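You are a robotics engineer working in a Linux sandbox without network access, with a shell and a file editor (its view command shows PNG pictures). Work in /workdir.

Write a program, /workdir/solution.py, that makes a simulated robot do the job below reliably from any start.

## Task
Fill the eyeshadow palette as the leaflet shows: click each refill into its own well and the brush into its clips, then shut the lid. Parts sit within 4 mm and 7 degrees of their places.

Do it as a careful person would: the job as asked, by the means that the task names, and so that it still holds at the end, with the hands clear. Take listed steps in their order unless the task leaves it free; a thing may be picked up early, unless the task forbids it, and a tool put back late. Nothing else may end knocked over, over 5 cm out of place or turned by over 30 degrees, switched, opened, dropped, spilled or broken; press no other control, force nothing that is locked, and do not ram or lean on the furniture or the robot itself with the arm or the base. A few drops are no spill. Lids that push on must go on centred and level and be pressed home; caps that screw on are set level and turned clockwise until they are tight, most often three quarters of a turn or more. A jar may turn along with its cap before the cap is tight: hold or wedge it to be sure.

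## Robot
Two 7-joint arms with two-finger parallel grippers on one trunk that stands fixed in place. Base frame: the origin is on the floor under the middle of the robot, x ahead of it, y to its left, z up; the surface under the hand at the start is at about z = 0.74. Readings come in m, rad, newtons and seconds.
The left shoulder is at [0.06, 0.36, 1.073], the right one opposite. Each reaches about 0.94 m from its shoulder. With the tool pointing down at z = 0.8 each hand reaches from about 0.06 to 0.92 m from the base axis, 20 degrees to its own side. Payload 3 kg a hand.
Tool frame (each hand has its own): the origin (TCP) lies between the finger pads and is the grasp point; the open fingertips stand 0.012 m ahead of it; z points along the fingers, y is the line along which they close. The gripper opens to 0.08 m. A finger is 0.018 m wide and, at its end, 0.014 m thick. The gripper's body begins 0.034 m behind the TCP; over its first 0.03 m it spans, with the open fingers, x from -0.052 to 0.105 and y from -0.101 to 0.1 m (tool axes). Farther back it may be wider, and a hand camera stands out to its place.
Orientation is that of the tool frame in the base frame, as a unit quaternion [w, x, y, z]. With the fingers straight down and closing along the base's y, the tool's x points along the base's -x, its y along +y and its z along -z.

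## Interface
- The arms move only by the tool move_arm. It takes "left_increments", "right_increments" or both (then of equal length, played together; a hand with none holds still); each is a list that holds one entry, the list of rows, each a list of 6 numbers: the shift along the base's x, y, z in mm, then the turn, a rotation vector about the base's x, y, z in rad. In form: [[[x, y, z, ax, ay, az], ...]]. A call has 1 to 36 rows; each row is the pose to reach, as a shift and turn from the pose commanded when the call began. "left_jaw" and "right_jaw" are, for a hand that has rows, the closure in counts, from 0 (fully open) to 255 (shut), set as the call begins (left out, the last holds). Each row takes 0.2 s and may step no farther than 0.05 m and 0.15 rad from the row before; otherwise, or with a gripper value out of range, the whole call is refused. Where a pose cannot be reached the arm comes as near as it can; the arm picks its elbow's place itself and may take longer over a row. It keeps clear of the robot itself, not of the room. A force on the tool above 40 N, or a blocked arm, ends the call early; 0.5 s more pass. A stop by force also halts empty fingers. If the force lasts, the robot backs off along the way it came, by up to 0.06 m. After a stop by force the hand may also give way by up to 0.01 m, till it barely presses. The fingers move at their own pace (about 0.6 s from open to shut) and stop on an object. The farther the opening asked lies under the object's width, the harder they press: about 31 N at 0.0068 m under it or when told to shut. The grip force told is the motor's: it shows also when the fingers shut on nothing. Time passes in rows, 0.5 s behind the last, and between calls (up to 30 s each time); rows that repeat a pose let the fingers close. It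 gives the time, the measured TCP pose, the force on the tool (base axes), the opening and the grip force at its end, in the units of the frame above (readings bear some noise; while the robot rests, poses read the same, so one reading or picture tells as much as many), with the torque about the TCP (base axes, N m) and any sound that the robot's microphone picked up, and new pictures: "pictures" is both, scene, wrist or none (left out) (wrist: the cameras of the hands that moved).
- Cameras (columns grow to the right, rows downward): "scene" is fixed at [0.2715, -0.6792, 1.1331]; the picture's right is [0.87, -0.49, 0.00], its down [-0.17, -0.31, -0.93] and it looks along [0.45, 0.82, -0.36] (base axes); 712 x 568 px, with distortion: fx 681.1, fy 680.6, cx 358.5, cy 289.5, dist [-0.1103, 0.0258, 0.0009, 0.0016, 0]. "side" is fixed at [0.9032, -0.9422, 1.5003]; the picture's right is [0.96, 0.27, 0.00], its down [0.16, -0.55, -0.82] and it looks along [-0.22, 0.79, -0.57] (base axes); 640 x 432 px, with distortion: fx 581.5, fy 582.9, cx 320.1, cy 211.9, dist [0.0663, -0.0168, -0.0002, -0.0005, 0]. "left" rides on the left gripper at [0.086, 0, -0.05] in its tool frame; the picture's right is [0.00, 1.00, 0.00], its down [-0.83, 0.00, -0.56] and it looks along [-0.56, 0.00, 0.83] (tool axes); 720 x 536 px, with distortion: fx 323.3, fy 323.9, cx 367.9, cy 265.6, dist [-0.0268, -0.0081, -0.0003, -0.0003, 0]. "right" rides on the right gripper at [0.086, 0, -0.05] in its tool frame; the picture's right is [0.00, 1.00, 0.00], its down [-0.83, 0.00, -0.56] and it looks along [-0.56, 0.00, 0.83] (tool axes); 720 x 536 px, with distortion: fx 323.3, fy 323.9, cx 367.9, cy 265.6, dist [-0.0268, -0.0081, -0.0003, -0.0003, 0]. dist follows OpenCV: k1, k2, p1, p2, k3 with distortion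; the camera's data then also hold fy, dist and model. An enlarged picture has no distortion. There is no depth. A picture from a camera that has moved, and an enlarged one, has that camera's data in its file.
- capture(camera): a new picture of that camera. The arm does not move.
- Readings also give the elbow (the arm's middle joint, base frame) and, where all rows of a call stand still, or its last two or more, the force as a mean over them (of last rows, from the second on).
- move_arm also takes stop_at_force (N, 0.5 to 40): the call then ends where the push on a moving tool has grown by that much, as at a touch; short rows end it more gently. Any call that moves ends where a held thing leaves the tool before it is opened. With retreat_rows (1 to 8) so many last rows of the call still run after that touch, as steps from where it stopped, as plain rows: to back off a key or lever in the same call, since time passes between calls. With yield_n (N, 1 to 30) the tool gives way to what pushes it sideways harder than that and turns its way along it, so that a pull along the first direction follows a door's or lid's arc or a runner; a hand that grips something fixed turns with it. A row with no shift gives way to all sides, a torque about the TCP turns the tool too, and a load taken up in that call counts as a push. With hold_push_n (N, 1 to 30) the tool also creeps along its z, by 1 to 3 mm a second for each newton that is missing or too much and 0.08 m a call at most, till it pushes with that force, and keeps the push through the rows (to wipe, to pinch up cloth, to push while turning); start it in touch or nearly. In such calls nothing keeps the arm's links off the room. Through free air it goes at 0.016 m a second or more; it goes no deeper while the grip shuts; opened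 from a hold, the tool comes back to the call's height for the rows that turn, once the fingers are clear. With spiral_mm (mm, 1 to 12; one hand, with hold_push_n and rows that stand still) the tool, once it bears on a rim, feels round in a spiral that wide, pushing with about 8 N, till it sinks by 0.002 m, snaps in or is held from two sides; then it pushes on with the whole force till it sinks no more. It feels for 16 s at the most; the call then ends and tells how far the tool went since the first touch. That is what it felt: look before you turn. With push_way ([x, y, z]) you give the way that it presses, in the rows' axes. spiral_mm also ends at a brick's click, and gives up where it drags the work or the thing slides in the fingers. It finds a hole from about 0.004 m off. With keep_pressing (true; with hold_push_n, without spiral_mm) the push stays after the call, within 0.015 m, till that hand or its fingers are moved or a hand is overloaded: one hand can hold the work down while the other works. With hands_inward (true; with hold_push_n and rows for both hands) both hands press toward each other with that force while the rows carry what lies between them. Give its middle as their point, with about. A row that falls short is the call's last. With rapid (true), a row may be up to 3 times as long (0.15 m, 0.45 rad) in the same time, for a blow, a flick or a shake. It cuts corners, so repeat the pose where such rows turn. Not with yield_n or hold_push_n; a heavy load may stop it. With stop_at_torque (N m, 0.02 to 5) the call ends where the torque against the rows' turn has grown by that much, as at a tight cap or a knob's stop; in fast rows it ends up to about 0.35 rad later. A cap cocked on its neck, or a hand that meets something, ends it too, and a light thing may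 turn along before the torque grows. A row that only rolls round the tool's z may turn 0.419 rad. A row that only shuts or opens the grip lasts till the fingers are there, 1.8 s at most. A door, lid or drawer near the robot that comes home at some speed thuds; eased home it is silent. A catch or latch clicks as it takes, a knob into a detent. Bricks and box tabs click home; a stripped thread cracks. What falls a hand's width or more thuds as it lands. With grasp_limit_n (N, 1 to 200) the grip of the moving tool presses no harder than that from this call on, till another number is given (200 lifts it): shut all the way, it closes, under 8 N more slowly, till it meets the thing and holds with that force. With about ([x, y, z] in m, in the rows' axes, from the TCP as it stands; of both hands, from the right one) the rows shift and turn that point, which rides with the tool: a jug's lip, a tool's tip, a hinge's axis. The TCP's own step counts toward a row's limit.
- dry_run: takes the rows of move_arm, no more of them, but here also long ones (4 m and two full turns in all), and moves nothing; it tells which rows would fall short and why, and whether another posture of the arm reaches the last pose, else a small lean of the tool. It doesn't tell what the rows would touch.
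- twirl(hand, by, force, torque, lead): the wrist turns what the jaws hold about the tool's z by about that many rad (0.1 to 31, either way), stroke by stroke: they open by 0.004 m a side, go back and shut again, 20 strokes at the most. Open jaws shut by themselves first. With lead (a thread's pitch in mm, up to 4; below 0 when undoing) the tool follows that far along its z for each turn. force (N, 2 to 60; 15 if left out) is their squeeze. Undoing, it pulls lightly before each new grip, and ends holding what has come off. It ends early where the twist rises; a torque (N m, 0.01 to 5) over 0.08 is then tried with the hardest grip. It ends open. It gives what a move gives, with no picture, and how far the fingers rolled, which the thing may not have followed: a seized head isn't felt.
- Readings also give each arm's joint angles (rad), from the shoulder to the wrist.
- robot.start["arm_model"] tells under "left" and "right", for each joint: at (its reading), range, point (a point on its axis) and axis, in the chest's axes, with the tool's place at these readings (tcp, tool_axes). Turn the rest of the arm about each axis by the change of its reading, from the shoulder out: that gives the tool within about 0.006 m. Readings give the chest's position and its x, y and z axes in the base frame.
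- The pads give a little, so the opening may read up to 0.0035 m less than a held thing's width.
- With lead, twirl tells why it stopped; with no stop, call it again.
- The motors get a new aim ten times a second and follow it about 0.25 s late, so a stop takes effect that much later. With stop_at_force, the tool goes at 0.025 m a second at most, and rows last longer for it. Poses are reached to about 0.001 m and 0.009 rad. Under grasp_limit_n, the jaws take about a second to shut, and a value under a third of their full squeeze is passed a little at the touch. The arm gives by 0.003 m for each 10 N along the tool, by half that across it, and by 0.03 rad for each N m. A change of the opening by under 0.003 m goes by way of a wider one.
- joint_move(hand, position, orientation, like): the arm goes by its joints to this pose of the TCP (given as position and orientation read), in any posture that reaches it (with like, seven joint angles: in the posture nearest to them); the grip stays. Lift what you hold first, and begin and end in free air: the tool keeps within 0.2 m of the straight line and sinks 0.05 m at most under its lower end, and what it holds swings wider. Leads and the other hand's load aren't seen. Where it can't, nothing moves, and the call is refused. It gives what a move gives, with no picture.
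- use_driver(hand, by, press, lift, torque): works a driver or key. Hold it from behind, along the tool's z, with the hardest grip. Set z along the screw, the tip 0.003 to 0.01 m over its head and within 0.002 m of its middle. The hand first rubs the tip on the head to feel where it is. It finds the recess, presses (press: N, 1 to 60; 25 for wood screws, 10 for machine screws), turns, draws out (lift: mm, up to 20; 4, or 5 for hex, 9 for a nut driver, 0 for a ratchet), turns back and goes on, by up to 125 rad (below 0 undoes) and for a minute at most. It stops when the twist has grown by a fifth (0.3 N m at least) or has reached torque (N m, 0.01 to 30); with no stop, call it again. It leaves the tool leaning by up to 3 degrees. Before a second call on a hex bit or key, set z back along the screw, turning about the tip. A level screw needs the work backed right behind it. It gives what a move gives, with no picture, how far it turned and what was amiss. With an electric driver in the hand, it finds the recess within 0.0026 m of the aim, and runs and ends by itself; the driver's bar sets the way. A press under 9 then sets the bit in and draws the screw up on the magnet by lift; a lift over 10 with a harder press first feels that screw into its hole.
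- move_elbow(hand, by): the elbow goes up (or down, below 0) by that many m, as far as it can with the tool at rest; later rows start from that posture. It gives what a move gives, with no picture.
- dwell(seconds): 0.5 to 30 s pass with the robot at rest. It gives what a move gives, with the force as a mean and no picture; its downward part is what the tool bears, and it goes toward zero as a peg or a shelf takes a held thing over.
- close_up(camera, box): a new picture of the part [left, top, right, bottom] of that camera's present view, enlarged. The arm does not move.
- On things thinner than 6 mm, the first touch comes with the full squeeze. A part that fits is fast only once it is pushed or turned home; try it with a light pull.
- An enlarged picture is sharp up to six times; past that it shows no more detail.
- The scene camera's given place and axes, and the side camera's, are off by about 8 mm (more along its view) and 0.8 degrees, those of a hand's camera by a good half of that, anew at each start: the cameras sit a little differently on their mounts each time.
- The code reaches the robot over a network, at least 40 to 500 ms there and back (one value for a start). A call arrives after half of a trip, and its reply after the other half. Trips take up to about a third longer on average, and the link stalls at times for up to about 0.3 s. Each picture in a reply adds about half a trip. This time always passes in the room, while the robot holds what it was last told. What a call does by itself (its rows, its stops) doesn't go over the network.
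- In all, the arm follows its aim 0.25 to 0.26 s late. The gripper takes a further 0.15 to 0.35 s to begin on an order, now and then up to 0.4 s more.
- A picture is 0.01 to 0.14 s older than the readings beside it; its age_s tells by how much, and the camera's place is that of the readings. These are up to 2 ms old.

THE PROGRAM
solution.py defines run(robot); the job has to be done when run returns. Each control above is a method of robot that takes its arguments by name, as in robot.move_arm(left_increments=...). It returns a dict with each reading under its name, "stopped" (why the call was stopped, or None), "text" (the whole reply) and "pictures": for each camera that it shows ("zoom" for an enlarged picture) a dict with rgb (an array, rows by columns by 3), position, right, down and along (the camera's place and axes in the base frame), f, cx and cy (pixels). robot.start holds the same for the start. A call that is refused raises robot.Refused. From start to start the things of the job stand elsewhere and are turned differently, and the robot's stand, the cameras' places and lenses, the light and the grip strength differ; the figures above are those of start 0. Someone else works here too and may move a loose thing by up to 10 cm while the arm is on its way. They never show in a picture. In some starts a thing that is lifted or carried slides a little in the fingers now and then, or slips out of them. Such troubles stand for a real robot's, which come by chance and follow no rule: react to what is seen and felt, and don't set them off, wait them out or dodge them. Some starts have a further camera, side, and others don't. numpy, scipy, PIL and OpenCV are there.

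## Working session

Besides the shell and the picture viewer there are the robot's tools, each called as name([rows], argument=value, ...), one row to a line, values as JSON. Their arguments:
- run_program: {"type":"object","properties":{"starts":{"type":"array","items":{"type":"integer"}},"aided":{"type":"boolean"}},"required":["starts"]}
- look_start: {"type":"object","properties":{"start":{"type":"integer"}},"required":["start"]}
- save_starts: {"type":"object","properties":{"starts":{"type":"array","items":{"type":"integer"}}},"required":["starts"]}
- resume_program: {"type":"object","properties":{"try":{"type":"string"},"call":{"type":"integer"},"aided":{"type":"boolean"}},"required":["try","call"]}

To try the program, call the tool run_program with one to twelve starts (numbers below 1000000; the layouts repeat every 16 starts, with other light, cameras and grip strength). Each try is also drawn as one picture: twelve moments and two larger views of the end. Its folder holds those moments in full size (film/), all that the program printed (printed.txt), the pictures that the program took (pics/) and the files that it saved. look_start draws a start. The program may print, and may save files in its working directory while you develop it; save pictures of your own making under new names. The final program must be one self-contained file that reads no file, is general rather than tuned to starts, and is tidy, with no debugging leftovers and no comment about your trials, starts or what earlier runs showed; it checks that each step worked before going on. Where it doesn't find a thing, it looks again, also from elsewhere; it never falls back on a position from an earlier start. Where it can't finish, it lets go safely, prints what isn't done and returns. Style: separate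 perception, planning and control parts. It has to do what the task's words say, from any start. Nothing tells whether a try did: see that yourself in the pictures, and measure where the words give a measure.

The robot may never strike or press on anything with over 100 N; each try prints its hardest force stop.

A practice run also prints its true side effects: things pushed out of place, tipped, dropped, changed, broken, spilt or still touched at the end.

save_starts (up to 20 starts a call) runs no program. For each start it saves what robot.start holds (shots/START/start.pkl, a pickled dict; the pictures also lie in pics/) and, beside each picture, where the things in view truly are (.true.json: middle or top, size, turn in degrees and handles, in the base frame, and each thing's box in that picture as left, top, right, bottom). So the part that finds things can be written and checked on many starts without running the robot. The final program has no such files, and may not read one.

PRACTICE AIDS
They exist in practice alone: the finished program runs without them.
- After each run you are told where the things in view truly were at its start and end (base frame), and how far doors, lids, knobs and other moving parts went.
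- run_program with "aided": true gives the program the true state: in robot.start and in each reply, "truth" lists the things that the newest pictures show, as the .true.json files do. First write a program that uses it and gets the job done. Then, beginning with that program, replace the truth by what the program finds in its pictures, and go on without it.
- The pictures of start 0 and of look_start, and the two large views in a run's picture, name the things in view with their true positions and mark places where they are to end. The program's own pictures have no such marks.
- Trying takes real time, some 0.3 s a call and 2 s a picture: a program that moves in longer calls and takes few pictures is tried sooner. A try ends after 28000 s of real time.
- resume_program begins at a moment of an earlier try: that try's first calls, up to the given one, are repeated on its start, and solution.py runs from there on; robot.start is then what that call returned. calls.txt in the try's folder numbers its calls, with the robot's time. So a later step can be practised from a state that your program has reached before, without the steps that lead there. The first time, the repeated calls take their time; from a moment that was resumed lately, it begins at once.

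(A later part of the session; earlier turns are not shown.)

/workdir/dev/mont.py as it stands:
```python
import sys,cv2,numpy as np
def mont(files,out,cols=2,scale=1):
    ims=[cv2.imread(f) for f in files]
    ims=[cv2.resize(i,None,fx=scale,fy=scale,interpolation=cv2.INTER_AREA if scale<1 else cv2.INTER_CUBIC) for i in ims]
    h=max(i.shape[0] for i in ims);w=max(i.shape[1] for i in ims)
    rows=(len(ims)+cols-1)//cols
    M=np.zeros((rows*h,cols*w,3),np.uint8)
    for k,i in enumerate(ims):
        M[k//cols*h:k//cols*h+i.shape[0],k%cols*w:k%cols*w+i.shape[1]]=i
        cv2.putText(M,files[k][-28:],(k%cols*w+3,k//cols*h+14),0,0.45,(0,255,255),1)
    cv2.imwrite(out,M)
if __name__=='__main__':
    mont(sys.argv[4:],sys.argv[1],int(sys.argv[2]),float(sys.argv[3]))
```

View /workdir/dev/m1.png

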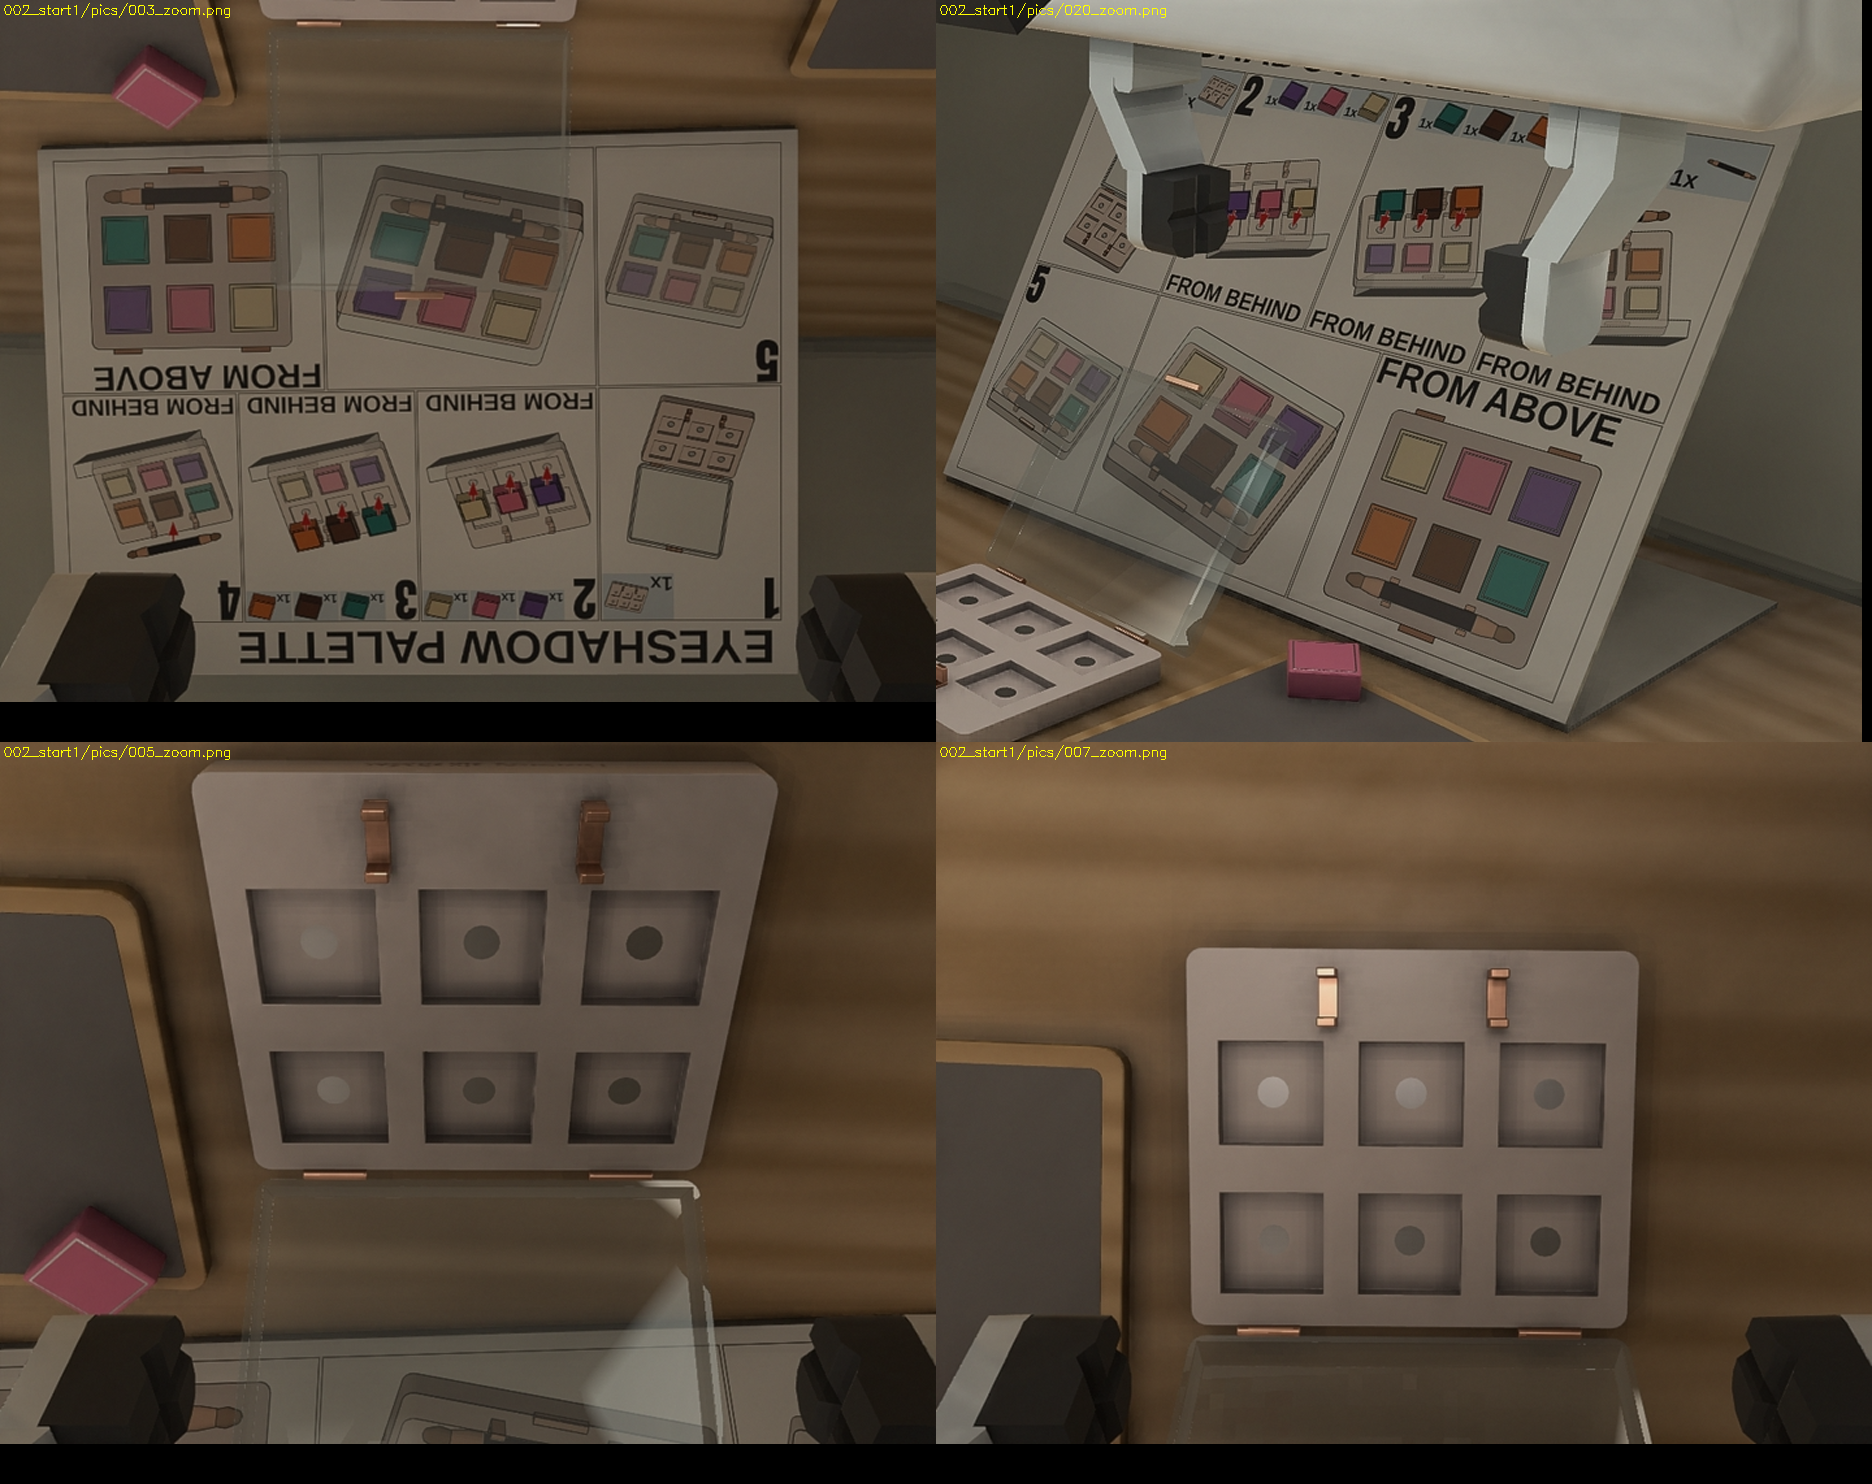

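View /workdir/dev/m2.png

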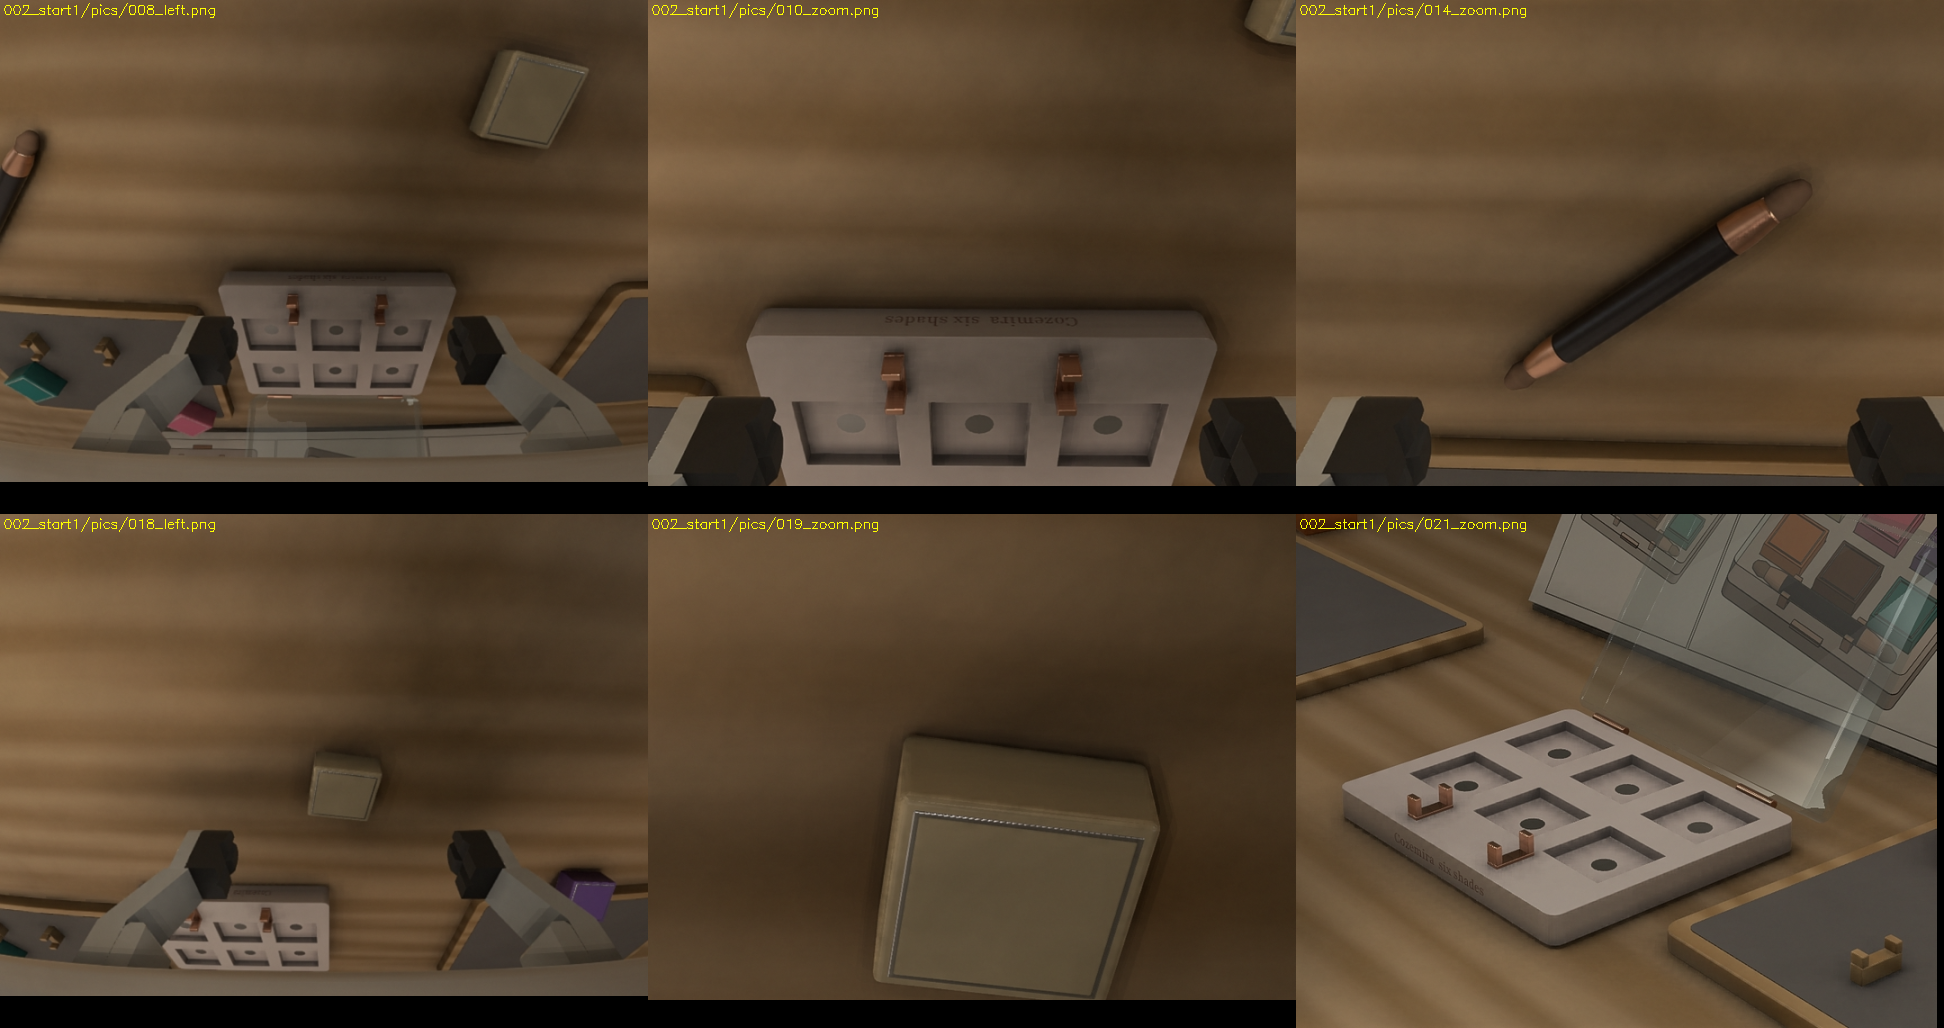

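View /workdir/runs/003_start1/pics/000_left.png

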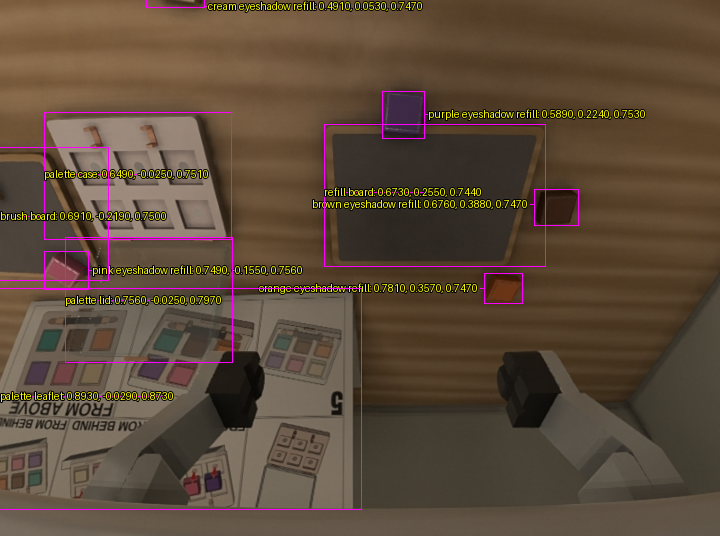

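View /workdir/runs/002_start1/film.png

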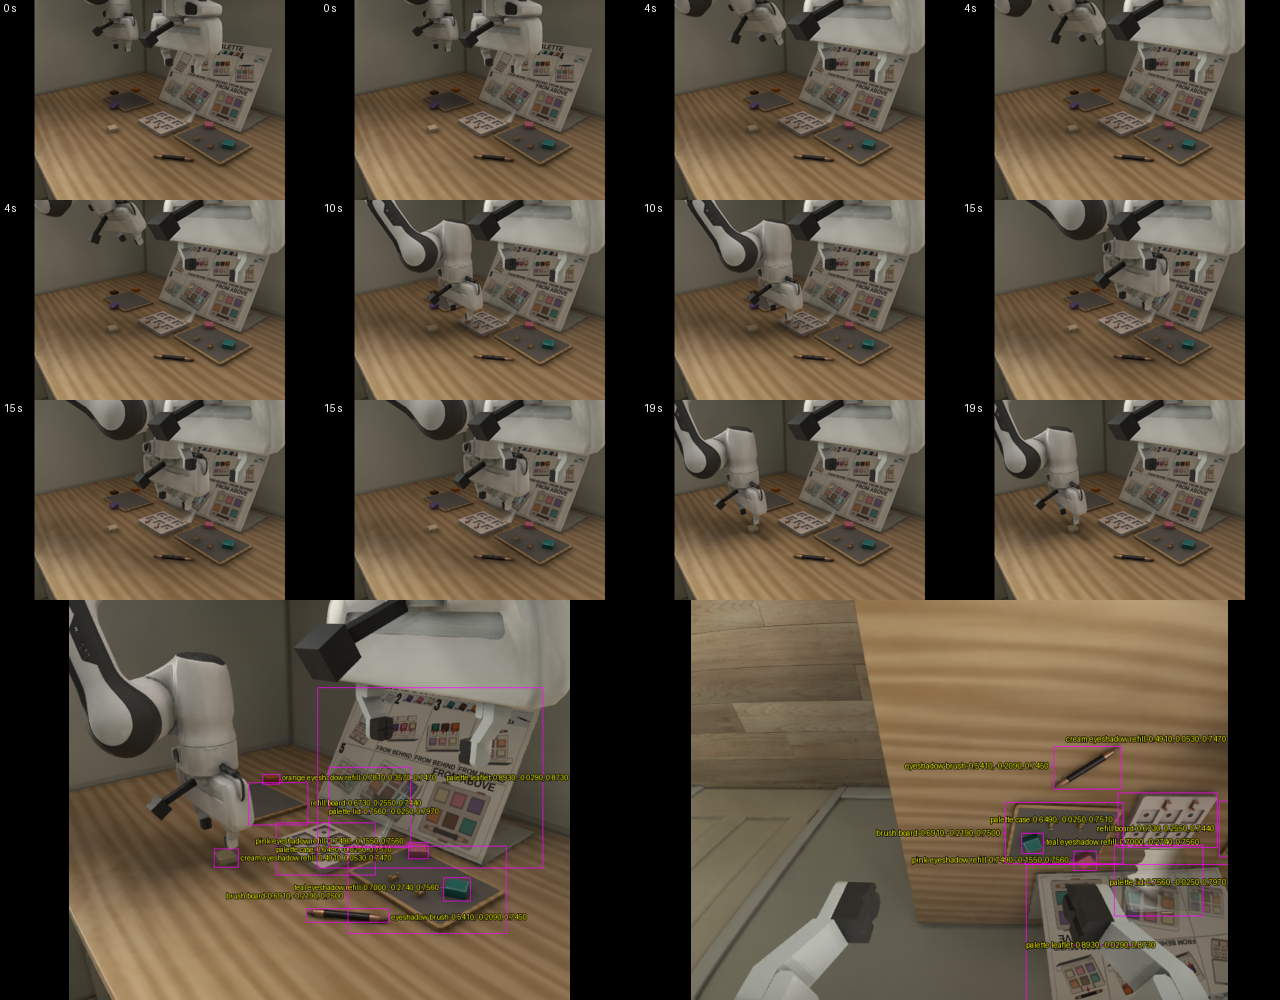

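```bash
cd /workdir; python3 dev/mont.py dev/m1.png 4 0.75 shots/{12,13,14,15}/pics/000_scene.png shots/{3,9,12,13,4,6,7,14}/pics/000_side.png; for s in $(seq 0 15); do python3 -c "
import json
for c in ['left','right','scene']:
    j=json.load(open('shots/$s/pics/000_%s.json'%c)); import cv2; print($s,c,cv2.imread('shots/$s/pics/000_%s.png'%c).shape[:2],j['f'],j['cx'],j['cy'],j['dist'][:2],j['model'],j['position'] if c=='scene' else j['along'],end=' | ')
print()"; done
```

```text
0 left (536, 720) 323.3 367.9 265.6 [-0.0268, -0.0081] radial [0.5616, -0.0007, -0.8274] | 0 right (536, 720) 323.3 367.9 265.6 [-0.0268, -0.0081] radial [0.5618, -0.0007, -0.8273] | 0 scene (568, 712) 681.1 358.5 289.5 [-0.1103, 0.0258] radial [0.2715, -0.6792, 1.1331] | 
1 left (536, 720) 323.3 367.9 265.6 [-0.0268, -0.0081] radial [0.5616, 0.0004, -0.8275] | 1 right (536, 720) 323.3 367.9 265.6 [-0.0268, -0.0081] radial [0.5613, 0.0004, -0.8276] | 1 scene (568, 712) 690.2 358.5 289.5 [-0.1103, 0.0258] radial [0.167, -0.6387, 1.1315] | 
2 left (536, 720) 323.3 367.9 265.6 [-0.0268, -0.0081] radial [0.5625, 0.0009, -0.8269] | 2 right (536, 720) 323.3 367.9 265.6 [-0.0268, -0.0081] radial [0.5622, 0.0009, -0.827] | 2 scene (568, 712) 690.2 358.5 289.5 [-0.1103, 0.0258] radial [0.0655, -0.5346, 1.2158] | 
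3 left (536, 720) 323.3 367.9 265.6 [-0.0268, -0.0081] radial [0.5629, 0.0009, -0.8265] | 3 right (536, 720) 323.3 367.9 265.6 [-0.0268, -0.0081] radial [0.5626, 0.0008, -0.8267] | 3 scene (568, 712) 607.8 358.5 289.5 [-0.1103, 0.0258] radial [0.2626, -0.604, 1.083] | 
4 left (536, 720) 323.3 367.9 265.6 [-0.0268, -0.0081] radial [0.5635, 0.0007, -0.8262] | 4 right (536, 720) 323.3 367.9 265.6 [-0.0268, -0.0081] radial [0.5632, 0.0009, -0.8263] | 4 scene (568, 712) 651.4 358.5 289.5 [-0.1103, 0.0258] radial [0.3109, -0.8047, 1.0704] | 
5 left (536, 720) 323.3 367.9 265.6 [-0.0268, -0.0081] radial [0.5625, -0.0011, -0.8268] | 5 right (536, 720) 323.3 367.9 265.6 [-0.0268, -0.0081] radial [0.5628, -0.001, -0.8266] | 5 scene (568, 712) 690.2 358.5 289.5 [-0.1103, 0.0258] radial [0.2419, -0.8265, 1.1694] | 
6 left (536, 720) 323.3 367.9 265.6 [-0.0268, -0.0081] radial [0.5624, 0.0002, -0.8269] | 6 right (536, 720) 323.3 367.9 265.6 [-0.0268, -0.0081] radial [0.5623, 0.0003, -0.8269] | 6 scene (568, 712) 655.2 358.5 289.5 [-0.1103, 0.0258] radial [0.1148, 0.5991, 1.1363] | 
7 left (536, 720) 323.3 367.9 265.6 [-0.0268, -0.0081] radial [0.5632, -0.0005, -0.8263] | 7 right (536, 720) 323.3 367.9 265.6 [-0.0268, -0.0081] radial [0.5632, -0.0006, -0.8263] | 7 scene (568, 712) 690.2 358.5 289.5 [-0.1103, 0.0258] radial [0.0312, 0.6384, 1.1046] | 
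8 left (536, 720) 323.3 367.9 265.6 [-0.0268, -0.0081] radial [0.5632, 0.0003, -0.8263] | 8 right (536, 720) 323.3 367.9 265.6 [-0.0268, -0.0081] radial [0.5633, 0.0002, -0.8262] | 8 scene (568, 712) 690.2 358.5 289.5 [-0.1103, 0.0258] radial [-0.0285, -0.8603, 1.2133] | 
9 left (536, 720) 323.3 367.9 265.6 [-0.0268, -0.0081] radial [0.5623, 0.0003, -0.8269] | 9 right (536, 720) 323.3 367.9 265.6 [-0.0268, -0.0081] radial [0.5622, 0.0004, -0.827] | 9 scene (568, 712) 625.3 358.5 289.5 [-0.1103, 0.0258] radial [0.1936, -0.7632, 1.1386] | 
10 left (536, 720) 323.3 367.9 265.6 [-0.0268, -0.0081] radial [0.563, 0.0002, -0.8265] | 10 right (536, 720) 323.3 367.9 265.6 [-0.0268, -0.0081] radial [0.563, 0.0003, -0.8264] | 10 scene (568, 712) 690.2 358.5 289.5 [-0.1103, 0.0258] radial [0.2816, -1.0405, 1.2997] | 
11 left (536, 720) 323.3 367.9 265.6 [-0.0268, -0.0081] radial [0.5611, -0.0005, -0.8277] | 11 right (536, 720) 323.3 367.9 265.6 [-0.0268, -0.0081] radial [0.5612, -0.0004, -0.8277] | 11 scene (568, 712) 690.2 358.5 289.5 [-0.1103, 0.0258] radial [0.1411, -0.594, 1.2582] | 
12 left (536, 720) 323.3 367.9 265.6 [-0.0268, -0.0081] radial [0.561, 0.0006, -0.8278] | 12 right (536, 720) 323.3 367.9 265.6 [-0.0268, -0.0081] radial [0.5613, 0.0005, -0.8276] | 12 scene (568, 712) 690.2 358.5 289.5 [-0.1103, 0.0258] radial [-0.1395, -1.2636, 1.2533] | 
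13 left (536, 720) 323.3 367.9 265.6 [-0.0268, -0.0081] radial [0.5625, 0.0022, -0.8268] | 13 right (536, 720) 323.3 367.9 265.6 [-0.0268, -0.0081] radial [0.5628, 0.002, -0.8266] | 13 scene (568, 712) 657.7 358.5 289.5 [-0.1103, 0.0258] radial [0.2872, -0.7959, 1.1573] | 
14 left (536, 720) 323.3 367.9 265.6 [-0.0268, -0.0081] radial [0.5633, 0.0012, -0.8262] | 14 right (536, 720) 323.3 367.9 265.6 [-0.0268, -0.0081] radial [0.5634, 0.0012, -0.8262] | 14 scene (568, 712) 690.2 358.5 289.5 [-0.1103, 0.0258] radial [0.1288, -0.9712, 1.4004] | 
15 left (536, 720) 323.3 367.9 265.6 [-0.0268, -0.0081] radial [0.5624, 0.0, -0.8269] | 15 right (536, 720) 323.3 367.9 265.6 [-0.0268, -0.0081] radial [0.5623, -0.0002, -0.8269] | 15 scene (568, 712) 690.2 358.5 289.5 [-0.1103, 0.0258] radial [0.0613, -0.5458, 1.2297] | 
```

View /workdir/dev/m1.png

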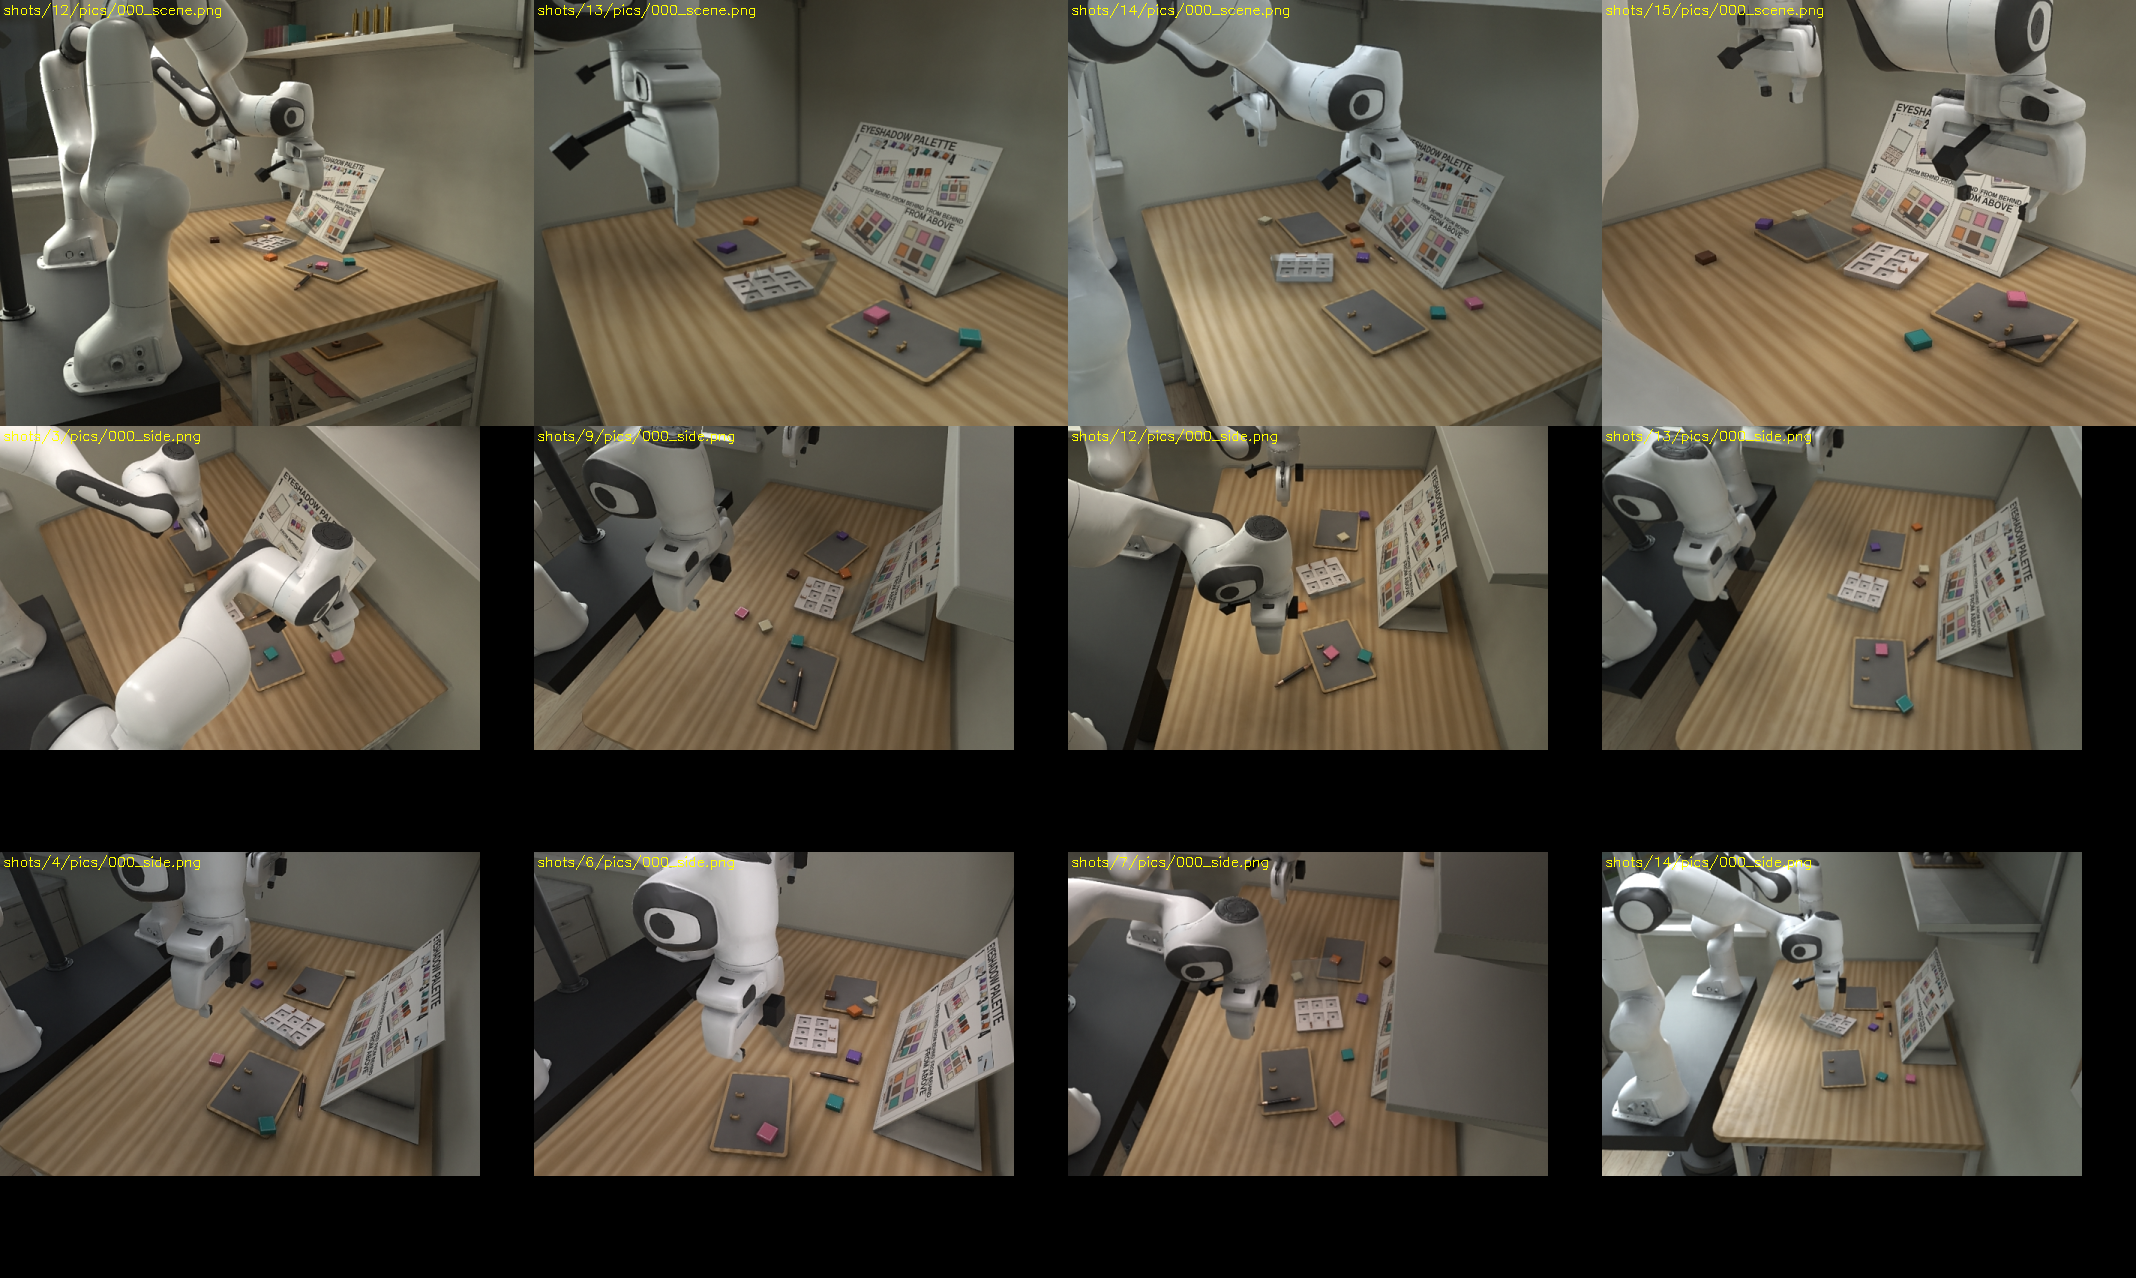

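```bash
cd /workdir; cat > dev/xlib.py <<'E'
import numpy as np, cv2, pickle
from scipy.spatial.transform import Rotation as Rot
np.set_printoptions(precision=4,suppress=True,linewidth=150)
def R_of(q): return Rot.from_quat([q[1],q[2],q[3],q[0]]).as_matrix()
DOWN=np.diag([-1.,1,-1])
def RZ(a): return Rot.from_rotvec([0,0,a]).as_matrix()
def RY(a): return Rot.from_rotvec([0,a,0]).as_matrix()
def RX(a): return Rot.from_rotvec([a,0,0]).as_matrix()
def ori(yaw,pitch=0,roll=0): return RZ(yaw)@RY(pitch)@RX(roll)@DOWN
class X:
    def __init__(s,robot):
        s.robot=robot; s.r=robot.start; s.n=0; s.truth={}
        s.upd(robot.start)
    def upd(s,r):
        if 'left_position' in r: s.r=r
        for t in r.get('truth') or []: s.truth[t['name'].replace(' eyeshadow refill','')]=t
        return r
    def pose(s,h): return np.array(s.r[h+'_position']),R_of(s.r[h+'_orientation'])
    def extra(s,r):
        return [l for l in r['text'].split('\n') if not l.startswith(('left_','right_','chest','t:','left joints','right joints'))]
    def go(s,h,p=None,R=None,step=0.04,hold=0,turn=None,say='',n=None,**kw):
        p0,R0=s.pose(h); R=R0 if R is None else R; p=p0 if p is None else np.array(p,float)
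        d=p-p0
        if turn is None:
            rv=Rot.from_matrix(R@R0.T).as_rotvec()
            n=n or int(max(np.linalg.norm(d)/step,np.linalg.norm(rv)/0.13))+1
            rows=[list(d*1000*(i+1)/n)+list(rv*(i+1)/n) for i in range(n)]
        rows+= [rows[-1]]*hold
        if 'jaw' in kw: kw[h+'_jaw']=kw.pop('jaw')
        r=s.upd(s.robot.move_arm(**{h+'_increments':[rows]},**kw))
        p1,R1=s.pose(h)
        print(say,'t',r['t'],'p',p1,'err',((p1-p)*1000).round(1),np.degrees(Rot.from_matrix(R1@R.T).as_rotvec()).round(2),'F',r[h+'_force'],'T',r[h+'_torque'],'w',r[h+'_grip_width'],r[h+'_gripper_force'],r['stopped'] or '',s.extra(r))
        return r
    def snap(s,h,box=None,tag=''):
        r=s.upd(s.robot.close_up(camera=h,box=box) if box else s.robot.capture(camera=h))
        pic=r['pictures']['zoom' if box else h]
        s.n+=1
        pickle.dump(dict(pic=pic,hand=h,reading={k:v for k,v in s.r.items() if k not in('pictures','arm_model')},truth=dict(s.truth),own={k:v for k,v in r.items() if k!='pictures'}),open(f'v{s.n:03d}_{tag}.pkl','wb'))
        return pic
    def case(s):
        t=s.truth['palette case']; return np.array(t['centre']),np.radians(t['yaw']+90)
E
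cat > dev/x1.py <<'E'
def run(robot):
    x=X(robot); h='left'
    x.go('right',[0.4,-0.42,1.05])
    r=robot.dry_run(left_increments=[[[0,0,-200,0,0,0],[290,200,-230,0,0,0],[290,200,-230,0,-0.5,0],[0,0,-100,0,0,2],[0,0,-100,0,0,3]]])
    print({k:v for k,v in r.items()})
    c,psi=x.case()
    for yaw,pitch,d in [(0,0,0.14),(-1.2,0.2,0.14),(-2.4,0.0,0.16),(-1.2,0.0,0.16),(0.8,0.2,0.14)]:
        R=ori(yaw,pitch)
        along=R@np.array([-0.56,0,0.83]); cam=c-along*(d+0.09)
        x.go(h,cam-R@np.array([0.086,0,-0.05]),R,hold=2)
        x.snap(h,[210,150,520,382],'cal')
    t=x.truth['cream']; p=np.array(t['centre']); R=ori(np.radians(t['yaw']))
    x.go(h,p+[0,0,0.15],R,jaw=100)
    x.go(h,p+[0,0,0.04],R)
    for i in range(3): x.go(h,p+[0,0,0.04],R,say='servo')
    x.snap(h,[250,250,490,430],'pre')
    x.go(h,p+[0,0,0.013],R,stop_at_force=5)
    x.go(h,p+[0,0,0.013],R)
    x.snap(h,[250,290,490,470],'at')
    x.go(h,jaw=255,hold=4)
    x.snap(h,[250,290,490,470],'grip')
    x.go(h,p+[0,0,0.06],R)
    x.snap(h,[250,290,490,470],'lift'); print(x.truth['cream'])
    w=c+RZ(psi)@[0.033,0.044,0]; R=ori(psi)
    x.go(h,[w[0],w[1],0.82],R)
    x.go(h,[w[0],w[1],0.785],R)
    for i in range(3): x.go(h,[w[0],w[1],0.785],R,say='servo')
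    x.snap(h,[190,200,550,470],'hover'); print(x.truth['cream'])
    x.go(h,[w[0],w[1],0.755],R,stop_at_force=4,say='down')
    x.snap(h,[250,290,490,470],'down'); print(x.truth['cream'])
    x.go(h,[w[0],w[1],0.755],R,stop_at_force=15,say='down2')
    x.snap(h,[250,290,490,470],'down2'); print(x.truth['cream'])
    x.go(h,jaw=130,hold=4)
    x.go(h,x.pose(h)[0]+[0,0,0.03])
    x.snap(h,[190,200,550,470],'after'); print(x.truth['cream'],x.truth['palette case'])
    x.go(h,jaw=255,hold=4)
    x.snap(h,None,'shut')
    x.go(h,[w[0],w[1],0.755],R,stop_at_force=4,say='press')
    x.go(h,[w[0],w[1],0.755],R,stop_at_force=20,say='press')
    x.snap(h,[250,290,490,470],'press'); print(x.truth['cream'])
    x.go(h,x.pose(h)[0]+[0,0,0.03])
    x.snap('scene',[280,270,480,400],'after'); print(x.truth['cream'],x.truth['palette case'])
E
cat dev/xlib.py dev/x1.py > solution.py
```

```text
(no output)
```

run_program(starts=[1], aided=true)

```text
start 1: the program ran to its end; ended at 48 s after 45 calls; force stops 0; side effects: none; picture: runs/004_start1/film.png
truly, at the start (base frame, m): palette case middle [0.649, -0.025, 0.751], turned -90.0 degrees; cream eyeshadow refill middle [0.491, 0.053, 0.747], turned -9.0 degrees; pink eyeshadow refill middle [0.749, -0.155, 0.756], turned 42.0 degrees; purple eyeshadow refill middle [0.589, 0.224, 0.753], turned -6.0 degrees; orange eyeshadow refill middle [0.781, 0.357, 0.747], turned -99.0 degrees; brown eyeshadow refill middle [0.676, 0.388, 0.747], turned -176.0 degrees; teal eyeshadow refill middle [0.7, -0.274, 0.756], turned -63.0 degrees; eyeshadow brush middle [0.541, -0.209, 0.745], turned -49.0 degrees; refill board middle [0.673, 0.255, 0.744], turned -90.0 degrees; brush board middle [0.691,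 -0.219, 0.75], turned -92.0 degrees; palette lid middle [0.756, -0.025, 0.797], turned to 125.0 degrees (shut 0.0, open 125.0); palette leaflet middle [0.893, -0.029, 0.873], turned -87.0 degrees
truly, at the end (base frame, m): palette case middle [0.649, -0.025, 0.751], turned -90.0 degrees; cream eyeshadow refill middle [0.682, 0.019, 0.756], turned 0.0 degrees; pink eyeshadow refill middle [0.749, -0.155, 0.756], turned 42.0 degrees; purple eyeshadow refill middle [0.589, 0.224, 0.753], turned -6.0 degrees; orange eyeshadow refill middle [0.781, 0.357, 0.747], turned -99.0 degrees; brown eyeshadow refill middle [0.676, 0.388, 0.747], turned -176.0 degrees; teal eyeshadow refill middle [0.7, -0.274, 0.756], turned -63.0 degrees; eyeshadow brush middle [0.541, -0.209, 0.745], turned -49.0 degrees; palette lid middle [0.756, -0.025, 0.797], turned to 125.0 degrees (shut 0.0, open 125.0); palette leaflet middle [0.893, -0.029, 0.873], turned -87.0 degrees; refill board middle [0.673, 0.255, 0.744], turned -90.0 degrees; brush board middle [0.691, -0.219, 0.75], turned -92.0 degrees
truly, parts that move: palette lid turns from 0 (shut) to 125 (open) degrees: 125 at the start, 125 to 125 on the way, 125 at the end
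as the tool got ["stopped in row 1 (left hand): the force on the tool changed by as much as was asked; the commanded pose now lies on the row's line, as far along as the tool got"]
{'name': 'cream eyeshadow refill', 'centre': [0.683, 0.019, 0.76], 'size': [0.032, 0.032, 0.014], 'yaw': 0.0, 'tilt': 1, 'foot_top_z': [0.753, 0.767]}
 t 40.5 p [0.6815 0.019  0.7726] err [0.1 0.  0.1] [0. 0. 0.] F [1.3, 1.0, -0.6] T [-0.01, 0.0, -0.02] w 0.039 0.0  []
 t 41.3 p [0.6809 0.0195 0.8031] err [-0.6  0.5  0.5] [0. 0. 0.] F [0.7, 0.7, -0.8] T [-0.04, -0.01, -0.02] w 0.039 0.0  []
{'name': 'cream eyeshadow refill', 'centre': [0.682, 0.019, 0.757], 'size': [0.032, 0.032, 0.014], 'yaw': 0.0, 'tilt': 0, 'foot_top_z': [0.75, 0.764]} {'name': 'palette case', 'centre': [0.649, -0.025, 0.751], 'size': [0.14, 0.12, 0.023], 'yaw': -90.0, 'tilt': 0, 'foot_top_z': [0.74, 0.763]}
 t 43.6 p [0.6814 0.0187 0.8039] err [ 0.5 -0.8  0.8] [0. 0. 0.] F [-0.5, -1.0, 0.1] T [0.0, -0.02, -0.03] w 0.0001 20.1  []
press t 45.9 p [0.6829 0.0185 0.7756] err [ 0.9 -0.5 20.6] [0.11 0.   0.  ] F [-0.2, -0.5, 0.4] T [0.01, -0.01, 0.01] w 0.0001 19.9 stopped in row 2 (left hand): the force on the tool changed by as much as was asked; the commanded pose now lies on the row's line, as far along as the tool got ['heard: snap', "stopped in row 2 (left hand): the force on the tool changed by as much as was asked; the commanded pose now lies on the row's line, as far along as the tool got"]
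press t 47.2 p [0.6828 0.0185 0.7756] err [ 0.8 -0.5 20.6] [0.11 0.   0.  ] F [-1.4, 1.6, 2.5] T [0.01, -0.01, 0.0] w 0.0001 19.4 stopped in row 1 (left hand): the force on the tool changed by as much as was asked; the commanded pose now lies on the row's line, as far along as the tool got ["stopped in row 1 (left hand): the force on the tool changed by as much as was asked; the commanded pose now lies on the row's line, as far along as the tool got"]
{'name': 'cream eyeshadow refill', 'centre': [0.682, 0.019, 0.756], 'size': [0.032, 0.032, 0.014], 'yaw': 0.0, 'tilt': 0, 'foot_top_z': [0.749, 0.763]}
 t 48.1 p [0.6816 0.0204 0.8039] err [-1.2  1.9 -1.7] [0.   0.11 0.  ] F [-0.3, 0.0, -2.2] T [-0.02, 0.01, -0.01] w 0.0001 19.7  []
{'name': 'cream eyeshadow refill', 'centre': [0.682, 0.019, 0.756], 'size': [0.032, 0.032, 0.014], 'yaw': 0.0, 'tilt': 0, 'foot_top_z': [0.749, 0.763]} {'name': 'palette case', 'centre': [0.649, -0.025, 0.751], 'size': [0.14, 0.12, 0.023], 'yaw': -90.0, 'tilt': 0, 'foot_top_z': [0.74, 0.763]}
```

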